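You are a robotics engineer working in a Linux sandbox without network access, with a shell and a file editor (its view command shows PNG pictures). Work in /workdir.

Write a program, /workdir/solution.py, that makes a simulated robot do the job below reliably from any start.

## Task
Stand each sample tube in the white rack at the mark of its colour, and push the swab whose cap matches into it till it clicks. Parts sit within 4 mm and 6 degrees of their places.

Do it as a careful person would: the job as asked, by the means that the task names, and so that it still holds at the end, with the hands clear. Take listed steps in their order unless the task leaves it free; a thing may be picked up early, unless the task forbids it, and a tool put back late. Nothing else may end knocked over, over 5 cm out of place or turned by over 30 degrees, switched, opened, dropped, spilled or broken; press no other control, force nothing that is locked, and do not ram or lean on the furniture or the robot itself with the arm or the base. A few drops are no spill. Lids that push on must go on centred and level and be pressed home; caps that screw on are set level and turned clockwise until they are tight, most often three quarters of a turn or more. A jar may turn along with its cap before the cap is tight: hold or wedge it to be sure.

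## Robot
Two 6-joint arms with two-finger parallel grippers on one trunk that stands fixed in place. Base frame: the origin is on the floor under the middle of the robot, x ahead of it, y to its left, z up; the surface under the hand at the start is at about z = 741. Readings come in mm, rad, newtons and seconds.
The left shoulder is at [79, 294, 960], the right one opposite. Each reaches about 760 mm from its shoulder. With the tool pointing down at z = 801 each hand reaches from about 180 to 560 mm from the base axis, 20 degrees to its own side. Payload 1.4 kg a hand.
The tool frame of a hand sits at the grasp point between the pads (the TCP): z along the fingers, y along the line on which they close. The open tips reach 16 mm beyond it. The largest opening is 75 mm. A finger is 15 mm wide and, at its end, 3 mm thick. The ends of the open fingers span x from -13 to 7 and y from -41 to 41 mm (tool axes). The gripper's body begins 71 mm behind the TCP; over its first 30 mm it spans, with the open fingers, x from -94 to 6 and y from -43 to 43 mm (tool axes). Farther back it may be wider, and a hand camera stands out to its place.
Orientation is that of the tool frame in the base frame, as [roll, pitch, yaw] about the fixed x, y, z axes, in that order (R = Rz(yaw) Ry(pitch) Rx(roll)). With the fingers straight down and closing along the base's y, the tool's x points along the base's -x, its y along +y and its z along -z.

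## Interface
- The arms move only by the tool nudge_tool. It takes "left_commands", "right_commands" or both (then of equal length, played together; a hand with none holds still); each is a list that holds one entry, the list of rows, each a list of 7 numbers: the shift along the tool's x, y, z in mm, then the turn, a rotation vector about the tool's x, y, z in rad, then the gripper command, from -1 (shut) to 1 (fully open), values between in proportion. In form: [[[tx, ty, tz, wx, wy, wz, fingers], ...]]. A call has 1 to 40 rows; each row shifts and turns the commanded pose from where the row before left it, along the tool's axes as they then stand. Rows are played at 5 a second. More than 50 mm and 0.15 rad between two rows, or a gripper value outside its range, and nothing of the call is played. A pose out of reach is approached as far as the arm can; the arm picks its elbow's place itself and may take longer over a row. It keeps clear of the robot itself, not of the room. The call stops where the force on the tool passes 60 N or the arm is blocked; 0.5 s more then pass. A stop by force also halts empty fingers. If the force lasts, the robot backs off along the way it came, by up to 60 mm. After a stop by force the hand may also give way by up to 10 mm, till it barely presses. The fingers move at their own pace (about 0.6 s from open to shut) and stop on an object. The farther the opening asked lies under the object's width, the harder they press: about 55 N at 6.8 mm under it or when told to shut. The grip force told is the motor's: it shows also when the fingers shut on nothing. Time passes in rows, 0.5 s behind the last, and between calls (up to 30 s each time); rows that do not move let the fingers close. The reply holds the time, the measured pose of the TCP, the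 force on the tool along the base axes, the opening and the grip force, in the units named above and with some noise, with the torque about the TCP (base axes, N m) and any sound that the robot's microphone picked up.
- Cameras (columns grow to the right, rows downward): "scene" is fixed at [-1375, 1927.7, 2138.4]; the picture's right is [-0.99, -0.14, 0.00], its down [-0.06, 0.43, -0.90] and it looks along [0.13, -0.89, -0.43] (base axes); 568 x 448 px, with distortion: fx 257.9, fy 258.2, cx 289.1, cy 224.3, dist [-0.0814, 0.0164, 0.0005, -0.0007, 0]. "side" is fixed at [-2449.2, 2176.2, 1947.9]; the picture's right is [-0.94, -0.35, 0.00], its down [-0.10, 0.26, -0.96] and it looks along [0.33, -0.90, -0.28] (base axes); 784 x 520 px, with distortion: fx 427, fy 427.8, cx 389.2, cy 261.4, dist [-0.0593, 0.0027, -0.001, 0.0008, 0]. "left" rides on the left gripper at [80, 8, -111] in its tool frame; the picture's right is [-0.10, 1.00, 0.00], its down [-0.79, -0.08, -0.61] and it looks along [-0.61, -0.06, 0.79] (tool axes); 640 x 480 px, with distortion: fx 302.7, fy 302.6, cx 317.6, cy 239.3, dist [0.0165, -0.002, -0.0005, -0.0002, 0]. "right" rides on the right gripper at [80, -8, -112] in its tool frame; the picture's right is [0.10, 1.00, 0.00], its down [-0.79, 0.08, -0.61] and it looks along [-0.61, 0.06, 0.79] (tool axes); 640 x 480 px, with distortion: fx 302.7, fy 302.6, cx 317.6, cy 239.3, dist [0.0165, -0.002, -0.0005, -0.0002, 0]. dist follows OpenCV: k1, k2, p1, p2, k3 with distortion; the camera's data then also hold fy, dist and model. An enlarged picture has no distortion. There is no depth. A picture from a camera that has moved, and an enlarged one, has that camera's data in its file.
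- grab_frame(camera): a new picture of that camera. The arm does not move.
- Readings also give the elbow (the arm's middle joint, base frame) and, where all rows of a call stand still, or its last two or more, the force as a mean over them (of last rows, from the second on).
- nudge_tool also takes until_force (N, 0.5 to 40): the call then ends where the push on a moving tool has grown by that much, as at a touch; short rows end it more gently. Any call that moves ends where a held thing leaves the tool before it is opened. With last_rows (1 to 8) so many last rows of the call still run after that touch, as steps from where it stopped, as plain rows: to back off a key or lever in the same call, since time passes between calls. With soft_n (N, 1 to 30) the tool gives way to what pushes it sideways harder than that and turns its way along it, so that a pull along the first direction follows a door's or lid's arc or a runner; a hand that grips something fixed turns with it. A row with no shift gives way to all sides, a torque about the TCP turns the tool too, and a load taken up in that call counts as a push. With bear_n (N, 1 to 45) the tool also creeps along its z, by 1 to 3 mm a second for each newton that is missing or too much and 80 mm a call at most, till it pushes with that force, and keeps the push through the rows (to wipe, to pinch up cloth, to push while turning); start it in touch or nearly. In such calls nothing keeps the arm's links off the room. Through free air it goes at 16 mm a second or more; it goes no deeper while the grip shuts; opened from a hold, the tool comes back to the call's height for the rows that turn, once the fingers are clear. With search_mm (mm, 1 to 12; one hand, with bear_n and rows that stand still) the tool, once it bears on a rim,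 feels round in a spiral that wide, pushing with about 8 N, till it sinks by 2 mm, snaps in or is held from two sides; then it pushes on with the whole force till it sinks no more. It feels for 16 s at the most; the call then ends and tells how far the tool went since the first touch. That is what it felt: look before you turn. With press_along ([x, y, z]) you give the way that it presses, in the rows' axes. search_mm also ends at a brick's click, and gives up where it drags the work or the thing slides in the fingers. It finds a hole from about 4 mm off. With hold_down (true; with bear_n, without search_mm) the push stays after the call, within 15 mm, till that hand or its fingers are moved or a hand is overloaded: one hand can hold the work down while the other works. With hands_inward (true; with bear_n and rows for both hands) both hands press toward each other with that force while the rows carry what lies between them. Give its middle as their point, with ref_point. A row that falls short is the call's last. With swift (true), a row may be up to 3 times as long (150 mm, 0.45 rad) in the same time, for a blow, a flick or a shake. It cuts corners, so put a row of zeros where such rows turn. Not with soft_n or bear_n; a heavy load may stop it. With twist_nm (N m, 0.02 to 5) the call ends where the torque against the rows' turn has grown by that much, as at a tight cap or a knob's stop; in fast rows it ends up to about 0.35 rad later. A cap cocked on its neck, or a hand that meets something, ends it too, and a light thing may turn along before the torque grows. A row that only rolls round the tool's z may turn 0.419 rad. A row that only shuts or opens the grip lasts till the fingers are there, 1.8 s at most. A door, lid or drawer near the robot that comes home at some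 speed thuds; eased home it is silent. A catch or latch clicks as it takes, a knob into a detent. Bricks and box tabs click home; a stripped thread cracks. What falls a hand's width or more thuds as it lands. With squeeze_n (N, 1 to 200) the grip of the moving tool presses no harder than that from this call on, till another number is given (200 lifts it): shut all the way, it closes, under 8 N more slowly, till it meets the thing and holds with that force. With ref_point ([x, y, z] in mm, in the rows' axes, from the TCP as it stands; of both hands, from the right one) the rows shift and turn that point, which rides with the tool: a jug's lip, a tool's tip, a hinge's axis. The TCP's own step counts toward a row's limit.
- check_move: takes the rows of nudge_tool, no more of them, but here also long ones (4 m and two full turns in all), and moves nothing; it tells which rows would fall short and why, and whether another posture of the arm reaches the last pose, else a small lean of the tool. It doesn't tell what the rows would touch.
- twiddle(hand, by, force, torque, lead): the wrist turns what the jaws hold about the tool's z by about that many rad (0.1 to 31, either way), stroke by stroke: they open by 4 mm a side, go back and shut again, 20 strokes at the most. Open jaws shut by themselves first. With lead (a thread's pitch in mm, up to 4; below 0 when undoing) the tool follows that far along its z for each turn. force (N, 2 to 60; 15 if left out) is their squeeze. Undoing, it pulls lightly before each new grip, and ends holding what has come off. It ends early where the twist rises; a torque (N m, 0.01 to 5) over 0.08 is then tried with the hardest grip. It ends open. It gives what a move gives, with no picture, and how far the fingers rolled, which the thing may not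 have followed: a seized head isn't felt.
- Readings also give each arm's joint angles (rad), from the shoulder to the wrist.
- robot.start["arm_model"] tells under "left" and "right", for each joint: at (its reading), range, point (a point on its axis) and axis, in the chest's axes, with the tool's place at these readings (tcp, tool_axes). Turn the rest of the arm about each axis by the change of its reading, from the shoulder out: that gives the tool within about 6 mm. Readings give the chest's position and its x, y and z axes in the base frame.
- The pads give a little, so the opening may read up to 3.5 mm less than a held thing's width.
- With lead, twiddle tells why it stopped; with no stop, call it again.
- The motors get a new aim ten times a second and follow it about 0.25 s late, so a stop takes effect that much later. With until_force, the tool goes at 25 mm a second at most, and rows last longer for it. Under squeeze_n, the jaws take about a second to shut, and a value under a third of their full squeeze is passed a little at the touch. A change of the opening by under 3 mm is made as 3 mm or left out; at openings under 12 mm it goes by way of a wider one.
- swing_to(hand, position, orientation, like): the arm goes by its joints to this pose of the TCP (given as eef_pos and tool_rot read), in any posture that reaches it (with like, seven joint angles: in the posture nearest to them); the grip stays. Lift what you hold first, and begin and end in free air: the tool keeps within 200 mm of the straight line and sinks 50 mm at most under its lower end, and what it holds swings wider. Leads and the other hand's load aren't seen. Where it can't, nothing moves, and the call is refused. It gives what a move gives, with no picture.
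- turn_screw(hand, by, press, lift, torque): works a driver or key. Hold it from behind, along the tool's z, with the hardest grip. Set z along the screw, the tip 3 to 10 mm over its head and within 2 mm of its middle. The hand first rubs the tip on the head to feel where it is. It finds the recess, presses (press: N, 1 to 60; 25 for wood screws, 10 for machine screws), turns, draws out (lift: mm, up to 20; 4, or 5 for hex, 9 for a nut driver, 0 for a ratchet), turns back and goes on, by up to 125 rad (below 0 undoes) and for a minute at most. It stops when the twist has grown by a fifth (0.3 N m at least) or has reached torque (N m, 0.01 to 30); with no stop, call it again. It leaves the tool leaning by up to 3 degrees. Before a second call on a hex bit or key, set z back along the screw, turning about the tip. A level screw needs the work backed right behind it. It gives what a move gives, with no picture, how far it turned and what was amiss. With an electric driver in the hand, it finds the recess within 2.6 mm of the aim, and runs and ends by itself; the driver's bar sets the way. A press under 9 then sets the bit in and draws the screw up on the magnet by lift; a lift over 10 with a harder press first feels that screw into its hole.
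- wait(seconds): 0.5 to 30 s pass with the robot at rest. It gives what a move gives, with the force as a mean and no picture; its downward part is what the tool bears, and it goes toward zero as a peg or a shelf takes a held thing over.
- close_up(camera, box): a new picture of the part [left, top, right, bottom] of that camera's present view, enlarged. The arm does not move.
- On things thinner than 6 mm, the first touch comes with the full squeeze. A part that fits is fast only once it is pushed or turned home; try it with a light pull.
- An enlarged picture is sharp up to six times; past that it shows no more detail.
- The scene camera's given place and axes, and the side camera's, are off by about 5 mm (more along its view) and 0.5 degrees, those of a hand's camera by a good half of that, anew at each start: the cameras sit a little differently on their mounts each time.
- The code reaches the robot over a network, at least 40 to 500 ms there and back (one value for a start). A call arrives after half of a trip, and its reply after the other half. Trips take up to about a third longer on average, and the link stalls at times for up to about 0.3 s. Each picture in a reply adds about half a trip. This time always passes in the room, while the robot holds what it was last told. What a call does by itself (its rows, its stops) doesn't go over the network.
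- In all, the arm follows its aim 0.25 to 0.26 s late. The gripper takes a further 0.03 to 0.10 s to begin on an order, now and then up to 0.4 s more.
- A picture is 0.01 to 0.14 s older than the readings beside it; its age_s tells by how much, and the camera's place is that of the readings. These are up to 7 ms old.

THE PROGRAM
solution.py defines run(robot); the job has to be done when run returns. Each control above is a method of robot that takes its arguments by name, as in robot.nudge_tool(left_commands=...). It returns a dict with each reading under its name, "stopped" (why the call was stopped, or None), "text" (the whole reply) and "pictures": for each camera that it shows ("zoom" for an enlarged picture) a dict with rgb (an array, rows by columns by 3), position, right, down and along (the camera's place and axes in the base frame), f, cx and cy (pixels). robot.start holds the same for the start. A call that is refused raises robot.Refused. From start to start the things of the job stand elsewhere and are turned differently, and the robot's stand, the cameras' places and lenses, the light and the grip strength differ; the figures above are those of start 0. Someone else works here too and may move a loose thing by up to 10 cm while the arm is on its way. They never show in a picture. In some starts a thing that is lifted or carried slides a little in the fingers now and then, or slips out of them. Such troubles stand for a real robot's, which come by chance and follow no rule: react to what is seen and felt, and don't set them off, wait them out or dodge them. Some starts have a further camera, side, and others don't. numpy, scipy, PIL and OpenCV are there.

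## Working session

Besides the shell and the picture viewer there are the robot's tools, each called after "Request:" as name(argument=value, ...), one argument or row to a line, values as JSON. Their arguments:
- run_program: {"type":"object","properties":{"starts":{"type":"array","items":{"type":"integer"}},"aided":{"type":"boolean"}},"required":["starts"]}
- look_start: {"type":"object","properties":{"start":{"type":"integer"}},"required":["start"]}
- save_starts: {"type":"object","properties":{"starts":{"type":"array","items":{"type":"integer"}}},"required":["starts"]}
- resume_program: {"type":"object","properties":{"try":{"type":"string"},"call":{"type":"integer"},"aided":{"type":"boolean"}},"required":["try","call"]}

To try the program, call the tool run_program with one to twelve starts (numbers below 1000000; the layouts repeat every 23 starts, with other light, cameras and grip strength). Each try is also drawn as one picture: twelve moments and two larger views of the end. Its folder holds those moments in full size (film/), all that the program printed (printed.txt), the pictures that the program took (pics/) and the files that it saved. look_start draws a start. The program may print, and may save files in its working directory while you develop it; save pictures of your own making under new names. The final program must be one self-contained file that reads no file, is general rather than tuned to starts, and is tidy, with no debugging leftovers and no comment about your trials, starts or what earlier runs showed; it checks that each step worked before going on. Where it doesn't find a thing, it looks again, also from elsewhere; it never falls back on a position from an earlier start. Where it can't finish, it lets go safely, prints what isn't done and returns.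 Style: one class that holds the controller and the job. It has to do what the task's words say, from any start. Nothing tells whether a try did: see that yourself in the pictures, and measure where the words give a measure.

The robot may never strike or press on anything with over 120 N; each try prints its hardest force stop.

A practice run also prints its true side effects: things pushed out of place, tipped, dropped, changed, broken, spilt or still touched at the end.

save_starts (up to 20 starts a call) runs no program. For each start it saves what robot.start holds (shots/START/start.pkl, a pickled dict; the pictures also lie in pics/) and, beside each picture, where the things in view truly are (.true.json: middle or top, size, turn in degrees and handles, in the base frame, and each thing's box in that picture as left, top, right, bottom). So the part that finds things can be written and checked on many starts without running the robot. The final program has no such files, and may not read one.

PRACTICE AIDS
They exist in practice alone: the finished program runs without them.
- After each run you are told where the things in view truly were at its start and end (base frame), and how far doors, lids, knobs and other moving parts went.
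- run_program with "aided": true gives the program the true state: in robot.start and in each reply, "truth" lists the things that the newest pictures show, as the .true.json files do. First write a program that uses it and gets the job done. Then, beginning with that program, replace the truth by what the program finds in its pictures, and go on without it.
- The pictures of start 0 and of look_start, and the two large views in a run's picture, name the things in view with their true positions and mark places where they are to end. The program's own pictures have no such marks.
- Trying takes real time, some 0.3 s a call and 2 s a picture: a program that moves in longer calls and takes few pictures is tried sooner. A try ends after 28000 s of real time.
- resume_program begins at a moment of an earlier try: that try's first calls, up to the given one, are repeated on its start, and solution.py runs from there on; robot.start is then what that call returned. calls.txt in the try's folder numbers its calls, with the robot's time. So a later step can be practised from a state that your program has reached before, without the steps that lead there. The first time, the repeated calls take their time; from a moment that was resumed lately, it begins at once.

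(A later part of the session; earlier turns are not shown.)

```bash
cd /workdir && ls && wc -l src/*.py && cat build.sh binj.sh && cat src/a_geom.py src/b_vision.py
```

```text
__pycache__
ba.py
ba2.py
binj.sh
build.sh
devlib.py
devtail.py
drops.py
e1.py
e2.py
e3.py
e4.py
e5.py
e6.py
e7.py
ed.py
fake.py
inject.py
kin.py
mkexp.py
mont.py
off.py
pics
runs
seg.sh
shots
show.py
solution.py
src
start0
stats.py
t1.py
t10.py
t11.py
t12.py
t13.py
t14.py
t15.py
t16.py
t17.py
t18.py
t19.py
t2.py
t20.py
t21.py
t22.py
t23.py
t24.py
t25.py
t26.py
t27.py
t28.py
t29.py
t3.py
t30.py
t31.py
t32.py
t33.py
t34.py
t35.py
t4.py
t5.py
t6.py
t7.py
t8.py
t9.py
tmp
vis.py
x1.py
x2.py
  160 src/a_geom.py
  223 src/b_vision.py
  221 src/c_know.py
  289 src/d_move.py
  377 src/e_job.py
 1270 total
#!/bin/bash
cd /workdir
if [ "$1" = final ]; then cat src/*.py | grep -v '#D$' > solution.py; else cat src/*.py devtail.py > solution.py; fi
python -m py_compile solution.py && wc -l solution.py
#!/bin/bash
cd /workdir; ./build.sh; echo "NDROP,SEED=${1:-2},${2:-0}" >> solution.py; cat inject.py >> solution.py
"""Stand the sample tubes in the rack by colour and click the matching swab into each.

The hand cameras guide every move. Outlines of the rack, the tubes and the swabs are fitted to
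the pictures; the rack, which is fixed, also calibrates the arms' readings and the size of the set.
Lengths are in mm, poses are 4 x 4 matrices in the base frame, twists are (shift, rotation vector).
"""
from functools import cache, partial
from itertools import chain, islice, permutations, product
from types import SimpleNamespace

import cv2
import numpy as np
from scipy.linalg import block_diag
from scipy.spatial.transform import Rotation

HUES = {'red': 0, 'yellow': 44, 'green': 140, 'blue': 218, 'purple': 278}
COLOURS = list(HUES)
DARK, PALE, ANY = 5, 6, 7             # kinds of edge beside the five colours
JOINTS = [0, 1, 3, 4, 5, 6]           # the joints that move, among the seven readings
UP = np.array([0., 0., 1.])

# The set at scale 1. A tube or swab has its origin in the middle of its top, with z up.
RACK_HEIGHT, HOLE_PITCH, HOLE_DEPTH = 40., 45., 34.
TUBE_RADIUS, TUBE_LENGTH = 8.5, 90.
CAP_RADIUS, CAP_HEIGHT, PLUG_END, SWAB_LENGTH = 7.63, 25., 34.2, 103.3

# Of each kind: its top over the table in its holder, that holder's half width and height,
# the middle of its colour under its top, and how far under its top a fallen one can be taken.
KINDS = {'tube': SimpleNamespace(stored=95., shelf=(24., 30.), middle=17., holds=(13, 30, 45, 60, 77),
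                                 radius=TUBE_RADIUS, length=TUBE_LENGTH),
         'swab': SimpleNamespace(stored=110., shelf=(14., 85.), middle=12., holds=(8,),
                                 radius=CAP_RADIUS, length=SWAB_LENGTH)}

# A finger from the gripper's body to its tip: z in the tool's frame, its least x, its thickness.
FINGER = np.array([[-100, -94, 28], [-62, -94, 28], [-52, -75, 25], [-30, -45, 15], [-12, -30, 8], [16, -6, 3]])

PICK_OPENING = 33.
JOINT_STIFFNESS = np.array([300, 300, 300, 14, 14, 8]) * 1000.        # N mm per rad
LIFT_SLACK = np.array([0, 0, -0.005, 0.014, 0, 0])                    # rad lost to friction as a descent turns upward

# Deviations of an arm's errors: joint offsets, turn and shift in the base's and in the tool's axes,
# and a local rest that fades as the hand travels.
ARM_ERRORS = np.repeat([0.023, 0.023, 4.5, 0.013, 3., 0.005, 1., 0.003], 3)


# ---------------------------------------------------------------- geometry

def turn(vector):
    """The rotation matrix of a rotation vector."""
    return cv2.Rodrigues(np.asarray(vector, float))[0]


def skew(v):
    return np.array([[0, -v[2], v[1]], [v[2], 0, -v[0]], [-v[1], v[0], 0]])


def unit(v):
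    return v / (np.linalg.norm(v, axis=-1, keepdims=True) + 1e-12)


def frame(position=(0, 0, 0), rotation=np.eye(3)):
    pose = np.eye(4)
    pose[:3, :3], pose[:3, 3] = rotation, position
    return pose


def inverse(pose):
    return frame(-pose[:3, :3].T @ pose[:3, 3], pose[:3, :3].T)


def carry(pose, points):
    """Points given in the frame of a pose, in the frame that the pose is given in."""
    return np.asarray(points, float) @ pose[:3, :3].T + pose[:3, 3]


def shifted(pose, shift):
    return frame(pose[:3, 3] + shift, pose[:3, :3])


def twisted(pose, twist):
    return frame(pose[:3, 3] + twist[:3], turn(twist[3:]) @ pose[:3, :3])


def twist_to(start, end):
    spin = Rotation.from_matrix(end[:3, :3] @ start[:3, :3].T).as_rotvec()
    return np.r_[end[:3, 3] - start[:3, 3], spin]


def spread(shift, degrees, axes=np.eye(3)):
    """The covariance of a twist, from its deviations along and about the given axes."""
    root = np.kron(np.eye(2), axes) * np.r_[np.ones(3) * shift, np.ones(3) * np.radians(degrees)]
    return root @ root.T


def aligned(rotation, axis):
    """The rotation, turned by the least that lays its z along an axis."""
    spin = np.cross(rotation[:, 2], axis)
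    return turn(unit(spin) * np.arctan2(np.linalg.norm(spin), rotation[:, 2] @ axis)) @ rotation


def upright(pose, degrees=8):
    return pose[2, 2] > np.cos(np.radians(degrees))


def lying(yaw, rise=0.):
    """The rotation of an item whose top points along the heading yaw, so many rad over the level."""
    return turn(UP * yaw) @ turn([0, np.pi / 2 - rise, 0])


def attitude(yaw, tilt):
    """Fingers down, then leaning out by tilt degrees towards the heading yaw."""
    return turn(UP * np.radians(yaw)) @ turn([0, -np.radians(tilt), 0]) @ np.diag([-1., 1., -1.])


@cache
def finger_hull():
    """Points on the finger that lies towards the tool's y, with the fingers shut."""
    points = []
    for z in np.linspace(-100, 16, 16):
        back, thickness = (np.interp(z, FINGER[:, 0], FINGER[:, column]) for column in (1, 2))
        points += product(np.linspace(6, back, 2 - int(back / 14)), (0, thickness), [z])
    return np.array(points)


def gaps(points, boxes):
    """How far each point is from the nearest of the boxes; less than zero within one.

    A box stands on the table and is x, y, yaw, its half sizes along x and y, a radius round that, and its top.
    """
    local = ((points[:, None, :2] - boxes[:, :2]) @ [1, 1j]) * np.exp(-1j * boxes[:, 2])
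    x, y, z = abs(local.real) - boxes[:, 3], abs(local.imag) - boxes[:, 4], points[:, 2:] - boxes[:, 6]
    aside = np.where(np.minimum(x, y) > 0, np.hypot(x, y), np.maximum(x, y)) - boxes[:, 5]
    return np.where(np.minimum(aside, z) > 0, np.hypot(aside, z), np.maximum(aside, z)).min(1)


def forward(arm, angles):
    """The tool's pose at these joint angles, and the Jacobian of its twist."""
    rotation, offset, axes, points = np.eye(3), np.zeros(3), [], []
    for axis, point, angle in zip(arm.axes, arm.points, angles - arm.zero):
        axes.append(rotation @ axis)
        points.append(rotation @ point + offset)
        rotation = rotation @ turn(axis * angle)
        offset = points[-1] - rotation @ point
    pose = frame(offset, rotation) @ arm.home
    return pose, np.vstack([np.cross(axes, pose[:3, 3] - points).T, np.transpose(axes)])


def solve(arm, pose, angles, margin=0.):
    """Joint angles for a pose, beginning at the given ones, and whether they reach it."""
    weight = np.r_[1, 1, 1, 200, 200, 200]
    for _ in range(25):
        now, jacobian = forward(arm, angles)
        error, jacobian = weight * twist_to(now, pose), weight[:, None] * jacobian
        if np.linalg.norm(error) < 0.3:
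            return angles, True
        step = np.linalg.solve(jacobian.T @ jacobian + 60 * np.eye(6), jacobian.T @ error)
        angles = np.clip(angles + step * min(1, 0.5 / np.abs(step).max()),
                         arm.limits[:, 0] + margin, arm.limits[:, 1] - margin)
    return angles, False


# ---------------------------------------------------------------- outlines
# An outline is an array with a row for each sample of an edge that shows from the eye:
# its point, the edge's direction, a direction out of the surface that it bounds, and its kind.

def segment(start, end, out, kind, count):
    start, end = np.array(start, float), np.array(end, float)
    share = (np.arange(count)[:, None] + 0.75) / (count + 0.5)
    return np.c_[start + share * (end - start), np.tile(np.r_[unit(end - start), out, kind], (count, 1))]


def flanks(eye, top, bottom, kind, count):
    """Both sides of a cone or cylinder between two (radius, height) pairs."""
    sides = []
    for sign in (-1, 1):
        angle = np.arctan2(eye[1], eye[0]) + sign * np.arccos(min(1, top[0] / np.hypot(*eye[:2])))
        out = np.array([np.cos(angle), np.sin(angle), 0])
        sides.append(segment(top[0] * out + top[1] * UP, bottom[0] * out + bottom[1] * UP, out, kind, count))
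    return np.vstack(sides)


def ring(eye, radius, height, out, kind, angles=np.linspace(-1, 1, 7)):
    """An arc of a circle, at angles from its nearest point; out is 1 where the surface lies below it, else -1."""
    angle = np.arctan2(eye[1], eye[0]) + np.asarray(angles)
    cos, sin, zero = np.cos(angle), np.sin(angle), 0 * angle
    return np.c_[radius * cos, radius * sin, zero + height, -sin, cos, zero, zero, zero, zero + out, zero + kind]


def end(eye, circles, out, kind, count=7):
    """The rim that bounds a rounded end, out of its (radius, height) circles; out is 1 at the top."""
    rise = (eye[2] - circles[0][1]) / np.hypot(*eye[:2])
    radius, height = max(circles, key=lambda circle: circle[0] * abs(rise) + circle[1] * out)
    return ring(eye, radius, height, out, kind, np.linspace(-1, 1, count) * (count - 1) / 6 + np.pi * (rise * out > 0))


def tube_outline(eye, colour, free):
    """A tube's band and label, with the rim of one in a hole and the foot of a free one."""
    kind, band = COLOURS.index(colour), TUBE_RADIUS + 0.05
    edges = [flanks(eye, (band, -6.2), (band, -28), kind, 7), flanks(eye, (8.5, -32), (8.5, -52), ANY, 4),
             ring(eye, band, -6.2, 1, kind), ring(eye, band, -28, -1, kind)]
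    if not free:
        return np.vstack(edges + [ring(eye, 8.4, 0, 1, ANY, np.pi + np.linspace(-1.4, 1.4, 11))])
    return np.vstack(edges + [ring(eye, band, -51.9, -1, ANY), flanks(eye, (8.42, -53), (8.42, -87), ANY, 6),
                              end(eye, [(8.35, -88.1), (6.5, -TUBE_LENGTH)], -1, ANY)])


def swab_outline(eye, colour, free):
    """A swab's cap; of a free one, which no hole hides, also the plug, the stick and the bud."""
    kind, flange = COLOURS.index(colour), 8.64
    edges = [flanks(eye, (CAP_RADIUS, -1.5), (CAP_RADIUS, -17), kind, 6),
             flanks(eye, (flange, -21.3), (flange, -CAP_HEIGHT), kind, 3),
             end(eye, [(CAP_RADIUS, -1.1), (6.53, 0)], 1, ANY, 5)]
    if not free:
        return np.vstack(edges + [ring(eye, flange, -CAP_HEIGHT, -1, kind, np.linspace(-1.2, 1.2, 9))])
    return np.vstack(edges + [ring(eye, flange, -CAP_HEIGHT, -1, kind, (-1.2, -1, -0.8, 0.8, 1, 1.2)),
                              end(eye, [(5.25, -30.6), (3.6, -PLUG_END)], -1, kind, 5),
                              flanks(eye, (1.27, -42), (1.27, -85), ANY, 5), ring(eye, 1.3, -88, 1, PALE, (-0.2, 0, 0.2)),
                              flanks(eye, (2.65, -94), (2.65, -99), ANY, 3), end(eye, [(1.4, -SWAB_LENGTH)], -1, ANY, 3)])


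def finger_outline(opening):
    """The ends of both fingers as their own camera sees them, in the tool's frame."""
    edges = []
    for side in (-1, 1):
        y, out = side * opening / 2, np.array([0., side, 0.])
        edges += [segment((-7.4, y, 14), (-19.8, y, 0), -out, DARK, 6),
                  segment((4.9, y + side * 3.45, 14), (5.9, y + side * 5.45, -2), out, DARK, 6),
                  segment((5.1, y + side * 0.4, 16), (5.1, y + side * 1.8, 16), UP, DARK, 3)]
    return np.vstack(edges)


def rack_outline(eye, order):
    """The marks on the rack's top and front. Its origin is on the middle hole, x to its back."""
    edges = []
    for slot, colour in enumerate(order):
        y, kind = (slot - 2) * HOLE_PITCH, COLOURS.index(colour)
        faces = [((-15, y, 0.2), (-27, y, 0.2), 2), ((-30.2, y, -3.7), (-30.2, y, -18.2), 0)]
        for first, second, normal in faces:
            first, second, side = np.array(first), np.array(second), np.array([0, 14., 0])
            if unit(eye - first)[normal] * (normal - 1) > 0.2:
                across = unit(second - first)
                edges += [segment(first - side, first + side, -across, kind, 6),
                          segment(second - side, second + side, across, kind, 6),
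                          segment(first - side, second - side, -unit(side), kind, 4),
                          segment(first + side, second + side, unit(side), kind, 4)]
    return np.vstack(edges + [np.zeros((0, 10))])


# ---------------------------------------------------------------- pictures

def pixels(view, points):
    """Where points of the base frame show in a view."""
    local = carry(inverse(view.camera), points)
    x = local[..., :2] / np.maximum(local[..., 2:], 1.)
    r2, (k1, k2, p1, p2) = np.minimum((x * x).sum(-1, keepdims=True), 3), view.dist[:4]
    x = x * (1 + k1 * r2 + k2 * r2 * r2 + 2 * x @ [[p2], [p1]]) + r2 * [p2, p1]
    return x * view.focal + view.centre


def on_level(view, pixel, height):
    """The point at this height that shows at a pixel."""
    aim = (pixel - view.centre) / view.focal
    for _ in range(3):
        aim = aim + (pixel - pixels(view, carry(view.camera, 100 * np.r_[aim, 1]))) / view.focal
    ray = view.camera[:3, :3] @ np.r_[aim, 1]
    return view.camera[:3, 3] + ray * (height - view.camera[2, 3]) / min(ray[2], -0.05)


def crossing(first, pixel, second, other):
    """The point between the rays of two views' pixels where they pass closest, and their distance there."""
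    eyes = np.array([first.camera[:3, 3], second.camera[:3, 3]])
    rays = unit([on_level(first, pixel, 0), on_level(second, other, 0)] - eyes)
    points = eyes + rays * np.linalg.lstsq(rays.T * [1, -1], eyes[1] - eyes[0], rcond=None)[0][:, None]
    return points.mean(0), np.linalg.norm(points[0] - points[1])


def in_sight(view, points):
    """Which points lie in the picture and not behind the hand's own gripper."""
    pixel, size = pixels(view, points), view.image.shape[1::-1]
    eye, local = carry(inverse(view.tool), view.camera[:3, 3]), carry(inverse(view.tool), points)
    _, y, z = (eye + (local - eye) * eye[0] / np.maximum(eye[0] - local[:, :1], 1)).T
    aside, back = np.abs(y) - view.opening / 2, 18 - z
    finger = (back > 0) & (aside > -1.5 - 0.06 * view.opening) & (aside < 6 + 0.3 * back + 0.5 * np.maximum(back - 25, 0))
    hidden = (local[:, 0] < 4) & (finger | (z < -50)) & view.masked
    return ~hidden & (pixel > 4).all(1) & (pixel < np.subtract(size, 5)).all(1)


def likeness(rgb, kind):
    """How well, from 0 to 1, the pixels match a colour. The warm ones have to stand out from wood."""
    hue, saturation, value = cv2.split(cv2.cvtColor(rgb / 255, cv2.COLOR_RGB2HSV))
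    if kind == DARK:
        return np.clip((0.42 - value) * 8, 0, 1) * np.clip((0.1 - saturation * value) * 25, 0, 1)
    width, least = (14, 0.55) if HUES[COLOURS[kind]] < 90 else (30, 0.25)
    off = (hue - HUES[COLOURS[kind]] + 180) % 360 - 180
    return np.exp(-(off / width) ** 2) * np.clip((saturation - least) * 10, 0, 1) * np.clip(value * 20 - 1, 0, 1)


def patches(view, colour):
    """The middle and the area in pixels of each patch of a colour."""
    mask = likeness(cv2.GaussianBlur(view.image, (0, 0), 0.7), COLOURS.index(colour)) > 0.4
    mask = cv2.morphologyEx(mask.astype(np.uint8), cv2.MORPH_OPEN, np.ones((2, 2), np.uint8))
    _, _, stats, middles = cv2.connectedComponentsWithStats(mask, connectivity=4)
    return [(middle - 0.5, area) for middle, area in zip(middles[1:], stats[1:, 4]) if area >= 15]


def find_edges(view, pixel, normal, kind, reach):
    """The offset of the best edge within reach along each normal, and its strength."""
    step = 0.5 * view.zoom ** 0.5
    count = int(reach.max() / step) + 7
    offsets = np.arange(-count, count + 1) * step
    spots = pixel[:, None] + offsets[:, None] * normal[:, None]
    along = (normal[:, ::-1] * [-1, 1])[:, None] * view.zoom ** 0.5
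    profile = sum(cv2.remap(view.image, np.float32(spots + side * along), None, cv2.INTER_LINEAR,
                            borderMode=cv2.BORDER_REPLICATE) for side in (-1, 0, 1)) / 3
    profile = cv2.GaussianBlur(profile, (5, 1), 1.)
    change, offsets = profile[:, 6:-4] - profile[:, 4:-6], offsets[5:-5]
    size = np.linalg.norm(change, axis=2)
    score = size.copy()
    for index in np.unique(kind[kind < PALE]):
        like = likeness(profile[kind == index], index)
        score[kind == index] *= like[:, :-10] * (1 - 0.85 * like[:, 10:])
    score[kind == PALE] = np.maximum(-1.5 * change[kind == PALE, :, 2], 0)
    score *= np.abs(offsets) <= reach[:, None] + step
    nearness = 1 / (1 + (offsets / reach[:, None]) ** 2 * np.where(kind == ANY, 3, 0.5)[:, None])
    rows = np.arange(len(pixel))[:, None]
    best = np.clip((score * nearness).argmax(1), 2, len(offsets) - 3)[:, None]
    peak = np.clip(best - 2 + size[rows, best + np.arange(-2, 3)].argmax(1)[:, None], 1, len(offsets) - 2)
    before, at, after = size[rows, peak + np.arange(-1, 2)].T
    fine = np.clip((before - after) / np.minimum(2 * (before - 2 * at + after), -1e-6), -1, 1)
    return offsets[peak[:, 0]] + step * fine, score[rows, best][:, 0]


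def rack_guesses(view, height):
    """Each row of five differently coloured marks, as a rack's pose and its order of colours."""
    spots = [(colour, on_level(view, middle, height)) for colour in COLOURS
             for middle, area in patches(view, colour) if area < 4000]
    guesses = {}
    for (first, a), (last, b) in permutations(spots, 2):
        step = (b - a) / 4
        if first != last and 0.82 < np.linalg.norm(step) / HOLE_PITCH < 1.2 and np.cross(a, step)[2] > 0:
            near = [min(spots, key=lambda spot: np.linalg.norm(spot[1] - a - slot * step)) for slot in range(5)]
            order = tuple(colour for colour, _ in near)
            if len(set(order)) == 5 and all(np.linalg.norm(near[slot][1] - a - slot * step) < 9 for slot in range(5)):
                back, eye = np.cross(unit(step), UP), view.camera[:3, 3]
                middle = eye + ((a + b) / 2 - eye) * HOLE_PITCH / np.linalg.norm(step)
                guesses[tuple(np.round(middle / 6))] = frame(middle + 21 * back, np.c_[back, unit(step), UP]), order
    return list(guesses.values())


def fit(view, outline, scale, prior, covariance, start=None, reaches=(6, 4, 2.5, 1.5, 1, 0.8)):
    """Fit an outline's pose to a view, looking for its edges within ever fewer mm.

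    A seventh unknown takes up how far blur carries all edges outward.
    Gives the pose, its covariance, the number and share of edges in sight that agree with it, and a score.
    """
    pose, stiffness = prior if start is None else start, block_diag(np.linalg.inv(covariance), 0.25 ** -2)
    for reach in reaches:
        edges = outline(carry(inverse(pose), view.camera[:3, 3]) / scale)
        edges = edges[in_sight(view, carry(pose, scale * edges[:, :3]))]
        if len(edges) < 8:
            return SimpleNamespace(pose=prior, covariance=covariance, count=0, share=0., score=-99.)
        points, kind = carry(pose, scale * edges[:, :3]), edges[:, 9].astype(int)
        pixel = pixels(view, points)
        slope = np.stack([pixels(view, points + 0.1 * axis) - pixel for axis in np.eye(3)], 2) / 0.1
        tangent, out = (np.einsum('nij,nj->ni', slope, edges[:, i:i + 3] @ pose[:3, :3].T) for i in (3, 6))
        normal = unit(tangent[:, ::-1] * [-1, 1])
        normal *= np.where((normal * out).sum(1) < 0, -1, 1)[:, None]
        slope = np.einsum('ni,nij->nj', normal, slope)
        span = np.maximum(reach * np.linalg.norm(slope, axis=1), 1.5)
        offset, strength = find_edges(view, pixel, normal, kind, span)
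        jacobian = np.c_[slope, np.cross(points - pose[:3, 3], slope), np.ones(len(slope))]
        found = strength > 3.5
        trust = found * np.minimum(strength / 10, 1) * ((kind < ANY) | (reach < 3)) / (0.4 ** 2 * view.zoom)
        step, pull = np.zeros(7), stiffness[:, :6] @ twist_to(pose, prior)
        for narrowing in (1, 0.6, 0.35, 0.35):
            weight = trust / (1 + ((offset - jacobian @ step) / (narrowing * span)) ** 2) ** 2
            information = jacobian.T @ (jacobian * weight[:, None]) + stiffness
            step = np.linalg.solve(information, jacobian.T @ (weight * offset) + pull)
        pose = twisted(pose, step[:6])
    agree = found & (np.abs(offset - jacobian @ step) < 0.7 * view.zoom ** 0.5)
    global LAST; LAST = dict(kind=kind, agree=agree, miss=offset - jacobian @ step, bias=step[6], edges=edges, found=found, px=np.linalg.norm(slope, axis=1))  #D
    return SimpleNamespace(pose=pose, covariance=np.linalg.inv(information)[:6, :6], count=agree.sum(),
                           share=agree.mean(), score=agree.sum() - 0.7 * (~agree).sum())
```

```bash
cd /workdir && cat src/c_know.py
```

```text
# ---------------------------------------------------------------- the controller and the job

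class Job:
    def __init__(self, robot):
        self.robot, self.reply = robot, robot.start
        # What the rack's pictures calibrate: the scale, the rack's x, y, z and yaw, both arms' errors.
        self.state = np.r_[1., 450, 0, 781, 0, np.zeros(48)]
        self.doubt = np.diag(np.r_[0.05, 100, 100, 10, 0.5, ARM_ERRORS, ARM_ERRORS] ** 2)
        self.order, self.clicked, self.chance = None, False, np.random.default_rng(0)
        self.arms = [self.make_arm(name, index) for index, name in enumerate(('left', 'right'))]
        self.items = {(kind, colour): SimpleNamespace(kind=kind, colour=colour, name=f'{colour} {kind}',
                                                      pose=None, holder=None, last=None, missed=[], failures=0,
                                                      seated=False, clicked=False, **vars(KINDS[kind]))
                      for kind in KINDS for colour in COLOURS}

    def make_arm(self, name, index):
        model, chest = self.reply['arm_model'][name], np.array(self.reply['chest position'])
        zero, limits, points, axes = (np.array(model[key])[JOINTS] for key in ('at', 'range', 'point', 'axis'))
        home = frame(model['tcp'] + chest, Rotation.from_matrix(np.transpose(model['tool_axes'])).as_matrix())
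        arm = SimpleNamespace(name=name, side=1 - 2 * index, zero=zero, limits=limits, points=points + chest,
                              axes=unit(axes), home=home, errors=slice(5 + 24 * index, 29 + 24 * index),
                              opening=75., held=None, grip=None, source=None, parked=False, calibrated=False)
        picture = self.reply['pictures'][name]
        arm.command = arm.seen_from = self.reading(arm)
        arm.focal = picture['f']
        arm.told_mount = arm.mount = inverse(arm.command) @ self.told_camera(picture)
        return arm

    # ------------------------------------------------------------ where the hands and the rack are

    @property
    def scale(self):
        return self.state[0]

    @property
    def rack(self):
        return frame(self.state[1:4], turn(UP * self.state[4]))

    @property
    def table(self):
        return self.state[3] - RACK_HEIGHT * self.scale

    def hole(self, colour):
        return carry(self.rack, [0, (self.order.index(colour) - 2) * HOLE_PITCH * self.scale, 0])

    def reading(self, arm):
        rotation = Rotation.from_euler('xyz', self.reply[f'{arm.name}_tool_rot']).as_matrix()
        return frame(self.reply[f'{arm.name}_eef_pos'], rotation)

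    def angles(self, arm):
        return np.array(self.reply[f'{arm.name}_joint angles'])[JOINTS]

    def width(self, arm):
        return self.reply[f'{arm.name}_gripper_width']

    @staticmethod
    def told_camera(picture):
        axes = np.transpose([picture['right'], picture['down'], picture['along']])
        return frame(picture['position'], Rotation.from_matrix(axes).as_matrix())

    @staticmethod
    def error_map(arm, angles):
        """The tool's twist off its reading for each of the arm's errors."""
        pose, jacobian = forward(arm, angles)
        return np.c_[jacobian, np.eye(6), np.kron(np.eye(2), pose[:3, :3]), np.eye(6)]

    def correction(self, arm, angles):
        return self.error_map(arm, angles) @ self.state[arm.errors]

    def tool(self, arm):
        """Where the tool truly is."""
        return twisted(self.reading(arm), self.correction(arm, self.angles(arm)))

    def as_read(self, arm, pose, angles, margin=0.):
        """The reading and the joint angles with which the tool truly has a pose, and whether it reaches."""
        for _ in range(2):
            reading = twisted(pose, -self.correction(arm, angles))
            angles, reached = solve(arm, reading, angles, margin)
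        return twisted(pose, -self.correction(arm, angles)), angles, reached

    # ------------------------------------------------------------ seeing

    def make_view(self, arm, picture):
        view = SimpleNamespace(
            arm=arm, image=np.float32(picture['rgb']), zoom=picture['f'] / arm.focal, masked=True,
            focal=np.array([picture['f'], picture.get('fy', picture['f'])]),
            centre=np.array([picture['cx'], picture['cy']]), dist=np.array(picture.get('dist', np.zeros(5))),
            reading=self.told_camera(picture) @ inverse(arm.told_mount), angles=self.angles(arm), opening=self.width(arm))
        return self.place(view)

    def place(self, view):
        """Give a view the best known pose of its camera."""
        view.tool = twisted(view.reading, self.correction(view.arm, view.angles))
        view.camera = view.tool @ view.arm.mount
        return view

    def calibrate_mount(self, arm, views):
        """Find from the fingertips in the pictures where the camera truly sits on the hand."""
        shifts = []
        for view in views:
            view.masked = False
            found = fit(self.place(view), lambda eye: finger_outline(view.opening), 1, view.tool, spread(4, 0.1),
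                        reaches=(9, 6, 4, 2.5, 1.5, 1))
            view.masked = True
            if found.share > 0.72:
                shifts.append((inverse(view.tool) @ found.pose)[:3, 3])
        if shifts:
            arm.mount = shifted(arm.mount, -np.median(shifts, axis=0))
        return bool(shifts)

    def calibrate(self, view, guess=None):
        """Fit the rack to a view and learn from it, in a Kalman step. Tells whether it showed."""
        arm, moved = view.arm, twist_to(view.arm.seen_from, view.reading)
        fade = np.ones(len(self.state))
        fade[arm.errors][18:] = np.exp(-np.linalg.norm(moved[:3]) / 200 - np.linalg.norm(moved[3:]) - 0.02)
        self.state *= fade
        self.doubt = self.doubt * np.outer(fade, fade)
        self.doubt[arm.errors, arm.errors] += np.diag((1 - fade[arm.errors] ** 2) * ARM_ERRORS ** 2)
        arm.seen_from, rack = view.reading, self.rack
        self.place(view)
        effect, lever = np.zeros((6, len(self.state))), np.eye(6)
        lever[:3, 3:] = -skew(rack[:3, 3] - view.tool[:3, 3])
        effect[:3, 0] = (view.camera[:3, 3] - rack[:3, 3]) / self.scale
        effect[[0, 1, 2, 5], [1, 2, 3, 4]] = 1
        effect[:, arm.errors] = -lever @ self.error_map(arm, view.angles)
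        expected = effect @ self.doubt @ effect.T
        found = fit(view, partial(rack_outline, order=self.order), self.scale, rack, expected, guess)
        if found.count < 30 or found.share < 0.4:
            return False
        gain = self.doubt @ effect.T @ np.linalg.inv(expected)
        self.state += gain @ twist_to(rack, found.pose)
        self.doubt -= gain @ (expected - found.covariance) @ gain.T
        self.place(view)
        return True

    def best_rack(self, view):
        """The row of marks in a view that fits the rack best: its count of edges, pose and order."""
        best = 0, None, None
        for pose, order in rack_guesses(self.place(view), self.state[3]):
            found = fit(view, partial(rack_outline, order=order), self.scale, pose, spread(15, 3))
            if found.share > 0.6 and found.count > best[0] and self.order in (None, order):
                best = found.count, found.pose, order
        return best

    def find_rack(self, views):
        """Find the rack in the views, without knowing where it will show, and calibrate from them."""
        for view in sorted(views, key=lambda view: -self.best_rack(view)[0]):
            count, pose, order = self.best_rack(view)
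            if count >= 90 and self.order is None:
                self.order = order
                self.state[[1, 2, 4]] = *pose[:2, 3], np.arctan2(pose[1, 0], pose[0, 0])
            if self.order and count and self.calibrate(view, pose):
                view.arm.calibrated = True

    def fit_item(self, view, item, pose, covariance, free=False, **options):
        outline = partial(tube_outline if item.kind == 'tube' else swab_outline, colour=item.colour, free=free)
        return fit(view, outline, self.scale, pose, covariance, **options)

    def sized(self, view, spot, area):
        """Whether a patch of so many pixels has about the size of a band or a cap at this spot on the table."""
        size = area * (carry(inverse(view.camera), spot)[2] / view.focal[0] / self.scale) ** 2
        return 120 < size < 1100 and np.hypot(*spot[:2]) < 850 and -6 < spot[2] - self.table < 130

    def loose_patches(self, view, item):
        """The patches of an item's colour, but for the rack's marks and the other item of that colour."""
        known = self.hole(item.colour) + self.scale * np.array([[-21, 0, 0], [-30, 0, -11]]) @ self.rack[:3, :3].T
        for other in self.items.values():
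            if other is not item and other.colour == item.colour and other.pose is not None:
                known = np.vstack([known, carry(other.pose, -UP * other.middle * self.scale)])
        eye = self.place(view).camera[:3, 3]
        return [(middle, area) for middle, area in patches(view, item.colour)
                if np.linalg.norm(np.cross(known - eye, unit(on_level(view, middle, 0) - eye)), axis=1).min() > 10]

    def stored_guesses(self, item, views):
        """Fits of the item, standing in its holder, to each patch of its colour."""
        for view in views:
            for middle, area in self.loose_patches(view, item):
                spot = on_level(view, middle, self.table + (item.stored - item.middle) * self.scale)
                if self.sized(view, spot, area):
                    guess = frame(spot + UP * item.middle * self.scale)
                    yield self.fit_item(view, item, guess, spread([6, 6, 2], 1), reaches=(6, 3, 1.5, 1))

    def stray_fit(self, view, item, spot):
        """The best fit of an item, standing, leaning or lying, whose colour has its middle at a spot."""
        height = spot[2] - self.table - item.radius * self.scale
        steep = np.arcsin(np.clip(height / (item.length - item.middle) / self.scale, 0, 1))
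        rises = [0., -0.25, -0.5, steep] if height < 15 else [0., steep, 0.5 * steep, np.pi / 2]
        guesses = [frame(spot - UP * height * (height < 6), lying(yaw, rise)) @ frame(UP * item.middle * self.scale)
                   for rise in rises for yaw in np.arange(0, 2 * np.pi, 0.2 / (np.cos(rise) + 0.01))]
        fits = [self.fit_item(view, item, guess, spread([4, 4, 2], [3, 3, 8]), not upright(guess), reaches=(5, 2.5, 1.5, 1))
                for guess in guesses]
        return max(fits, key=lambda found: found.score - 6 * (0.15 < abs(found.pose[2, 2]) < 0.98))

    def stray_guesses(self, item, views):
        """Fits of the item to each patch of its colour that the newest view shares with another."""
        newest, spots = views[-1], []
        for other in views[:-1]:
            for (a, area), (b, other_area) in product(self.loose_patches(newest, item), self.loose_patches(other, item)):
                spot, gap = crossing(newest, a, other, b)
                borne = spot[2] < self.table + 25 or gaps(spot[None] * [1, 1, 0], self.obstacles())[0] < 45
                if (gap < 8 and borne and self.sized(newest, spot, area) and self.sized(other, spot, other_area)
                        and all(np.linalg.norm(spot - known) > 10 for known in spots)):
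                    spots.append(spot)
                    yield from (self.stray_fit(view, item, spot) for view in (newest, other))

    def evidence(self, item, pose, views):
        """How strongly the views speak for a pose of an item; less so where a close look has missed it."""
        fits = [self.fit_item(view, item, pose, spread([3, 3, 1.5], 1 if upright(pose) else 2), not upright(pose), reaches=(4, 2, 1))
                for view in views]
        misses = sum(np.linalg.norm(pose[:3, 3] - place) < 25 for place in item.missed)
        return sum(found.count * max(found.share - 0.5, 0) for found in fits) / (1 + misses)

    def locate(self, item, views, guesses, least):
        """Give an item the pose of the guess that the views bear out best. Tells whether one is good enough."""
        rated = [(self.evidence(item, guess.pose, views), guess.pose) for guess in guesses if guess.share > 0.5]
        evidence, pose = max(rated, key=lambda pair: pair[0], default=(0, None))
        note('store', item.name, round(evidence), pose is not None and (pose[:3, 3], pose[:3, 2]), len(rated))  #D
        if evidence > least:
            item.pose = frame(pose[:3, 3]) if upright(pose) else pose
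        return evidence > least
```

```bash
cd /workdir && cat src/d_move.py
```

```text
    def look(self, arm, close=False):
        """A new view, whole or enlarged on the fingers' work, calibrated on the rack where that shows."""
        if close:
            picture = self.call('close_up', camera=arm.name, box=[144, 0, 496, 264])['pictures']['zoom']
        else:
            picture = self.call('grab_frame', camera=arm.name)['pictures'][arm.name]
        view = self.make_view(arm, picture)
        view.on_rack = arm.calibrated and self.calibrate(view)
        return view

    # ------------------------------------------------------------ moving

    def call(self, control, **arguments):
        """Use one of the robot's controls, listening for a cap's click."""
        reply = getattr(self.robot, control)(**arguments)
        self.clicked |= any(sound in str(reply.get('heard')) for sound in ('snap', 'click'))
        note('reply', [l for l in reply['text'].split('\n') if not l.startswith(('left_', 'right_', 'time', 'head', 'chest', 'left joints', 'right joints', 'stops so')) and 'times;' not in l and 'every row' not in l and 'would fall' not in l and 'taken' not in l and 'pics/' not in l], None)  #D
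        return reply

    def nudge(self, arm, rows, **options):
        """Play rows on one arm. Tells whether they ran to their end."""
        commands = [[[*map(float, row), float(arm.opening / 37.5 - 1)] for row in rows]]
        held = arm.held and self.holds(arm)
        self.reply = self.call('nudge_tool', **{f'{arm.name}_commands': commands}, **options)
        if arm.held and held:
            arm.held.last = self.reading(arm)[:2, 3]
        return not (self.reply['stopped'] or any(words in self.reply['text'] for words in ('stopped in row', 'out of reach')))

    def play(self, arm, poses, step=25., rest=3, **options):
        """Lead the commanded pose through poses in straight lines. Tells whether it got through."""
        rows, track = [], [arm.command]
        for pose in poses:
            twist = twist_to(track[-1], pose)
            count = int(max(np.linalg.norm(twist[:3]) / step, np.linalg.norm(twist[3:]) / 0.1)) + 1
            for part in [twist / count] * count + [np.zeros(6)] * (rest if pose is poses[-1] else 1):
                rows.append((part.reshape(2, 3) @ track[-1][:3, :3]).ravel())
                track.append(twisted(track[-1], part))
        for first in range(0, len(rows), 40):
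            leg = track[first:first + 41]
            if not self.nudge(arm, rows[first:first + 40], **options):
                # After a stop the command lies at the tool, or on the way as far along as the tool got.
                reading = self.reading(arm)
                way = [twisted(a, share * twist_to(a, b)) for a, b in zip(leg, leg[1:]) for share in np.linspace(0, 1, 9)]
                way += [reading] * ('measured one' in self.reply['text'])
                arm.command = min(way, key=lambda pose: np.linalg.norm(twist_to(pose, reading) * [1, 1, 1, 50, 50, 50]))
                return False
            arm.command = leg[-1]
        return True

    def shift(self, arm, shift, step=10., **options):
        return self.play(arm, [shifted(arm.command, shift)], step, **options)

    def lift(self, arm, height):
        """Go straight up after a descent."""
        slack = forward(arm, self.angles(arm))[1] @ LIFT_SLACK
        start = shifted(twisted(arm.command, slack), UP)
        return self.play(arm, [start, shifted(start, UP * height)], 8.)

    def settle(self, arm, pose, point=(0, 0, 0), within=0.8):
        """Work the command until a point of the tool lies where it does in the pose.

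        Each correction ends from above, so that the joints' friction acts as it will on the way down.
        """
        gain, before = 1., np.zeros(3)
        for attempt in range(6):
            now = self.tool(arm)
            miss, spin = carry(pose, point) - carry(now, point), twist_to(now, pose)[3:]
            crooked = np.linalg.norm(spin) > np.radians(1 + 0.3 * attempt)
            note('settle', attempt, miss, np.degrees(spin))  #D
            if np.linalg.norm(miss * [1, 1, 0.4]) < within + 0.12 * attempt and not crooked:
                return True
            if miss @ before < -0.3 * before @ before:
                gain = max(0.6 * gain, 0.35)
            spin, before = spin * crooked, miss
            twist = np.r_[gain * miss - np.cross(spin, now[:3, :3] @ point), spin]
            aim = twisted(arm.command, np.kron(np.eye(2), self.reading(arm)[:3, :3] @ now[:3, :3].T) @ twist)
            if not self.play(arm, [shifted(aim, UP * 7), aim], 10., 2):
                return False
        return False

    def set_opening(self, arm, opening, **options):
        arm.opening = opening
        self.nudge(arm, np.zeros((4 if opening else 7, 6)), **options)

    def hand_points(self, arm, pose, opening):
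        """Points on the fingers, the gripper and the camera, and the radius to keep clear round each."""
        finger = finger_hull() + [0, opening / 2, 0]
        points = np.vstack([finger, finger * [1, -1, 1], [-44, 0, -120], [-44, 0, -175], [45, 0, -115], arm.mount[:3, 3]])
        return carry(pose, points), np.r_[np.zeros(2 * len(finger)), 36, 48, 14, 28]

    def obstacles(self, spared=None):
        """Boxes round the rack, the holders and the items."""
        scale = self.scale
        boxes = [[*carry(self.rack, [-4, 0, 0])[:2], self.state[4], 26 * scale, 115 * scale, 0, self.state[3]]]
        for name, kind in KINDS.items():
            spots = [item.holder for item in self.items.values() if item.kind == name and item.holder is not None]
            for spot in spots:
                x, y = sorted(spots - spot, key=np.linalg.norm)[:2][-1]
                boxes.append([*spot, np.arctan2(y, x), 27 * scale, kind.shelf[0] * scale, 1, self.table + kind.shelf[1] * scale])
        for item in self.items.values():
            if item.pose is not None and item is not spared:
                fallen = not upright(item.pose)
                for x, y, z in carry(item.pose, np.outer(np.linspace(0, -item.length * scale, 8 if fallen else 1), UP)):
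                    boxes.append([x, y, 0, 0, 0, 9 * scale, z + 9 * scale * fallen])
        return np.array(boxes)

    def clearance(self, arm, pose, obstacles, opening=PICK_OPENING):
        points, radii = self.hand_points(arm, pose, opening)
        return (gaps(points, obstacles) - radii).min()

    def lowest(self, arm, pose, opening=0.):
        points, radii = self.hand_points(arm, pose, opening)
        return (points[:, 2] - radii).min()

    def raised(self, arm, pose, grip=None, item=None):
        """The pose, lifted until the hand and its load pass over all things."""
        lowest = self.lowest(arm, pose)
        if item:
            lowest = min(lowest, *carry(pose @ grip, [[0, 0, 0], [0, 0, -item.length * self.scale]])[:, 2])
        tallest = 120 if any(thing.seated for thing in self.items.values() if thing.kind == 'swab') else 110
        return shifted(pose, UP * max(0., self.table + tallest * self.scale + 14 - lowest))

    def travel(self, arm, goal, opening=None):
        """Go up, across and down to a pose of the tool, with the other hand out of the way."""
        other = self.arms[arm is self.arms[0]]
        if not other.parked:
            self.park(other)
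        arm.parked = False
        return self.route(arm, goal, opening)

    def way(self, arm, goal):
        """The readings through which the tool goes up, across and down to a pose."""
        now, angles, readings = self.tool(arm), self.angles(arm), []
        twist, swing = twist_to(now, goal), self.as_read(arm, goal, arm.zero)[1] - angles
        stations = [now, goal] if np.linalg.norm(twist[:2]) > 15 or np.linalg.norm(twist[3:]) > 0.2 else []
        if stations and np.abs(swing[3:]).max() > 1.1:      # a wide turn follows the joints, to keep the wrist in its range
            stations[1:1] = [forward(arm, angles + share * swing)[0] for share in (1 / 3, 2 / 3)]
        for pose in stations:
            high = self.raised(arm, pose, arm.grip, arm.held)
            inward = unit((arm.points[0] - high[:3, 3]) * [1, 1, 0])
            for pull in range(0, 121, 15):
                reading, solution, reached = self.as_read(arm, shifted(high, pull * inward), angles, 0.03)
                if reached:
                    break
            readings.append(reading)
            angles = solution
        return readings + [self.as_read(arm, goal, angles)[0]]

    def route(self, arm, goal, opening=None):
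        arm.command = twisted(arm.command, 0.3 * twist_to(arm.command, self.reading(arm)))    # keeps it from drifting
        way = self.way(arm, goal)
        if len(way) > 1 and not self.play(arm, [way.pop(0)], rest=0) and 'out of reach' not in self.reply['text']:
            return False
        if opening is not None:
            arm.opening = opening
        return self.play(arm, way, rest=4)

    def unhindered(self, arm, goal):
        """Whether the arm would get to a pose without meeting the robot's body or the parked other arm."""
        track, other = [arm.command] + self.way(arm, goal), self.arms[arm is self.arms[0]]
        rows = [[*map(float, (twist_to(a, b).reshape(2, 3) @ a[:3, :3]).ravel()), 0.] for a, b in zip(track, track[1:])]
        verdict = self.call('check_move', **{f'{arm.name}_commands': [rows]})['text']
        return not ("robot's body" in verdict or 'other arm' in verdict and other.parked)

    def park(self, arm):
        arm.parked = self.route(arm, frame([270, 370 * arm.side, 985], attitude(5 * arm.side, 25)))

    # ------------------------------------------------------------ choosing postures

    def radial(self, arm, point):
        way = point[:2] - arm.points[0][:2]
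        return np.degrees(np.arctan2(way[1], way[0]))

    def reaches(self, arm, poses, spare=10.):
        """Whether the arm takes up all these poses, with so many mm of reach to spare."""
        angles = arm.zero
        for pose in poses:
            outward = unit((pose[:3, 3] - arm.points[0]) * [1, 1, 0])
            _, angles, reached = self.as_read(arm, shifted(pose, spare * outward), angles, 0.006 * np.clip(spare, 2, 10))
            if not reached:
                return False
        return True

    def holding(self, grip, top, yaw):
        """The tool's pose, heading for yaw, that holds an item upright with its top at a place."""
        axis = grip[:3, 2]
        rotation = attitude(yaw, np.degrees(np.arctan2(-axis[0], -axis[2])))
        rotation = aligned(rotation @ grip[:3, :3], UP) @ grip[:3, :3].T
        return frame(top - rotation @ grip[:3, 3], rotation)

    def upright_grip(self, item, tilt):
        """An upright item's pose in the tool's frame as it is taken with this tilt."""
        tips = 16 * np.cos(np.radians(tilt)) + 7.6 * np.sin(np.radians(tilt))
        depth = 9. if item.kind == 'tube' else 20 * self.scale - tips       # the tips stay over a cap's flange
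        return frame([-2.5, 0, 0], attitude(0, tilt).T) @ frame(UP * depth)

    def seat(self, item):
        """Where an item's top is to end."""
        height = TUBE_LENGTH - HOLE_DEPTH + (CAP_HEIGHT if item.kind == 'swab' else 0)
        return self.hole(item.colour) + UP * height * self.scale

    def heading(self, arm, item, grip, top, spare, facing=None):
        """The best heading from which to hold an item at a place, with its cost, or None."""
        radial, obstacles = self.radial(arm, top), self.obstacles(item)
        liked = radial if facing is None else facing + 0.3 * (radial - facing)
        for yaw in sorted(radial + np.arange(-70, 71, 7), key=lambda yaw: abs(yaw - liked)):
            low = self.holding(grip, top, yaw)
            if ((facing is None or abs(yaw - facing) < 70) and self.clearance(arm, low, obstacles) > min(3 + spare / 4, 6)
                    and self.reaches(arm, [self.raised(arm, low, grip, item), low], spare) and self.unhindered(arm, low)):
                return yaw, 0.15 * abs(yaw - liked) + 0.1 * abs(yaw - radial)
        return None

    def seating(self, arm, item, grip, spares):
        """The heading from which to seat a held item, with the first of the spares that allows one, or None."""
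        headings = (self.heading(arm, item, grip, self.seat(item), spare, np.degrees(self.state[4])) for spare in spares)
        return next(filter(None, headings), None)

    def plan_upright(self, item):
        """The hand, the grip and the tool's pose with which to take an upright item so that it can be seated."""
        plans = []
        for spare, tilt, arm in product((22, 8, -10), (25, 31, 37, 18, 43, 49, 55, 61), self.arms):
            cost = abs(tilt - 25) + 0.03 * np.linalg.norm((item.pose[:3, 3] - arm.points[0])[:2]) + 0.05 * (22 - spare) ** 2
            if all(cost < plan.cost for plan in plans):
                grip = self.upright_grip(item, tilt)
                take = self.heading(arm, item, grip, item.pose[:3, 3], spare)
                put = take and self.seating(arm, item, grip, [spare])
                if put:
                    plans.append(SimpleNamespace(arm=arm, grip=grip, tool=self.holding(grip, item.pose[:3, 3], take[0]),
                                                 opening=PICK_OPENING, depth=0., cost=cost + take[1] + put[1], via=None))
                    plans[-1].tilt, plans[-1].put = tilt, put[0]  #D
        return min(plans, key=lambda plan: plan.cost, default=None)

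    def low_grasps(self, item, pose, tilts, depths, least):
        """The ways in reach to hold a fallen item between the fingertips, at least so far clear of all else, best first."""
        foot = max(80, *carry(inverse(self.rack) @ pose, [[0, 0, 0], [0, 0, -item.length]])[:, 0])      # of the leaning leaflet
        leaflet = [[*carry(self.rack, [foot + x + 20, 0, 0])[:2], self.state[4], 20, 250, 0, self.table + 1.4 * x]
                   for x in range(20, 160, 20)]
        obstacles, level = np.vstack([self.obstacles(item), leaflet]), unit(np.cross(UP, pose[:3, 2]))
        pose, ways = frame(pose[:3, 3], np.c_[np.cross(level, pose[:3, 2]), level, pose[:3, 2]]), []
        for tilt, depth, spin in product(tilts, depths, range(0, 360, 15)):
            grip = frame([-1, 0, 10], attitude(0, tilt).T) @ frame(UP * depth * self.scale)
            tool = pose @ frame(rotation=turn(UP * np.radians(spin))) @ inverse(grip)
            for play in (13, 7) if tool[2, 2] < -0.5 else ():
                opening = 2 * item.radius * self.scale + play
                short = max(self.table - self.lowest(self.arms[0], tool, opening), 0) / -tool[2, 2]
                gap = min(self.clearance(self.arms[0], tool, obstacles, width) for width in (0, opening))
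                if short < 4.5 and gap > least:
                    cost = 15 * tool[2, 2] - min(gap, 7) - 0.35 * play + 0.7 * short + 0.03 * depth
                    cost += item.failures * self.chance.uniform(0, 2)
                    ways.append(dict(grip=shifted(grip, UP * short), tool=tool @ frame(-UP * short), opening=opening,
                                     depth=depth * self.scale, cost=cost))
                    ways[-1].update(info=(tilt, depth, spin, play, round(gap, 1)))  #D
        for way in sorted(ways, key=lambda way: way['cost']):
            for arm in sorted(self.arms, key=lambda arm: np.linalg.norm(arm.points[0] - pose[:3, 3])):
                if self.reaches(arm, [way['tool'] @ frame(-45 * UP), way['tool']]) and self.unhindered(arm, way['tool'] @ frame(-50 * UP)):
                    yield SimpleNamespace(arm=arm, via=None, **way)

    def direct_grasp(self, item, pose, least):
        """A way to take a fallen item from which it can be turned upright and seated, or None."""
        plans = (plan for tilt in (31, 42, 53, 58, 63) for plan in self.low_grasps(item, pose, [tilt], item.holds[:1], least))
        return next((plan for plan in plans if self.seating(plan.arm, item, plan.grip, [8])), None)

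    def handy_places(self, item):
        """Free poses on the table before the rack in which a lying item has a direct grasp."""
        obstacles, along = self.obstacles(item), np.outer(np.linspace(0, -item.length, 5), UP)
        for yaw, y in product((-80, 80, -90, 90, -70, 70, -125, 125, -145, 145), (0, -45, 45)):
            middle = self.rack @ frame([-115, y, (item.radius - RACK_HEIGHT) * self.scale])
            poses = [middle @ frame(rotation=lying(np.radians(yaw + off))) @ frame(UP * 35) for off in (0, -6, 6)]
            if gaps(carry(poses[0], along), obstacles).min() > 18 and all(self.direct_grasp(item, pose, 8) for pose in poses[1:]):
                yield poses[0]

    def plan_fallen(self, item):
        """How to take a fallen item: so that it can be seated, or else so that it can be laid down more handily."""
        for arm in self.arms:
            if not arm.parked:
                self.park(arm)
        plan, obstacles = self.direct_grasp(item, item.pose, 6), self.obstacles(item)
        if plan:
            return plan
        places = list(islice(self.handy_places(item), 6))
        for plan in self.low_grasps(item, item.pose, (*range(-135, -44, 15), *range(45, 136, 15)), item.holds, -3):
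            for place in places:
                plan.via = place @ frame(rotation=turn(UP * np.pi * (plan.grip[2, 0] < 0)))
                tool = plan.via @ inverse(plan.grip)
                if (self.clearance(plan.arm, tool, obstacles) > 10 and self.lowest(plan.arm, tool) > self.table - 2
                        and self.reaches(plan.arm, [shifted(tool, UP * 45), tool]) and self.unhindered(plan.arm, tool)):
                    return plan
        return None
```

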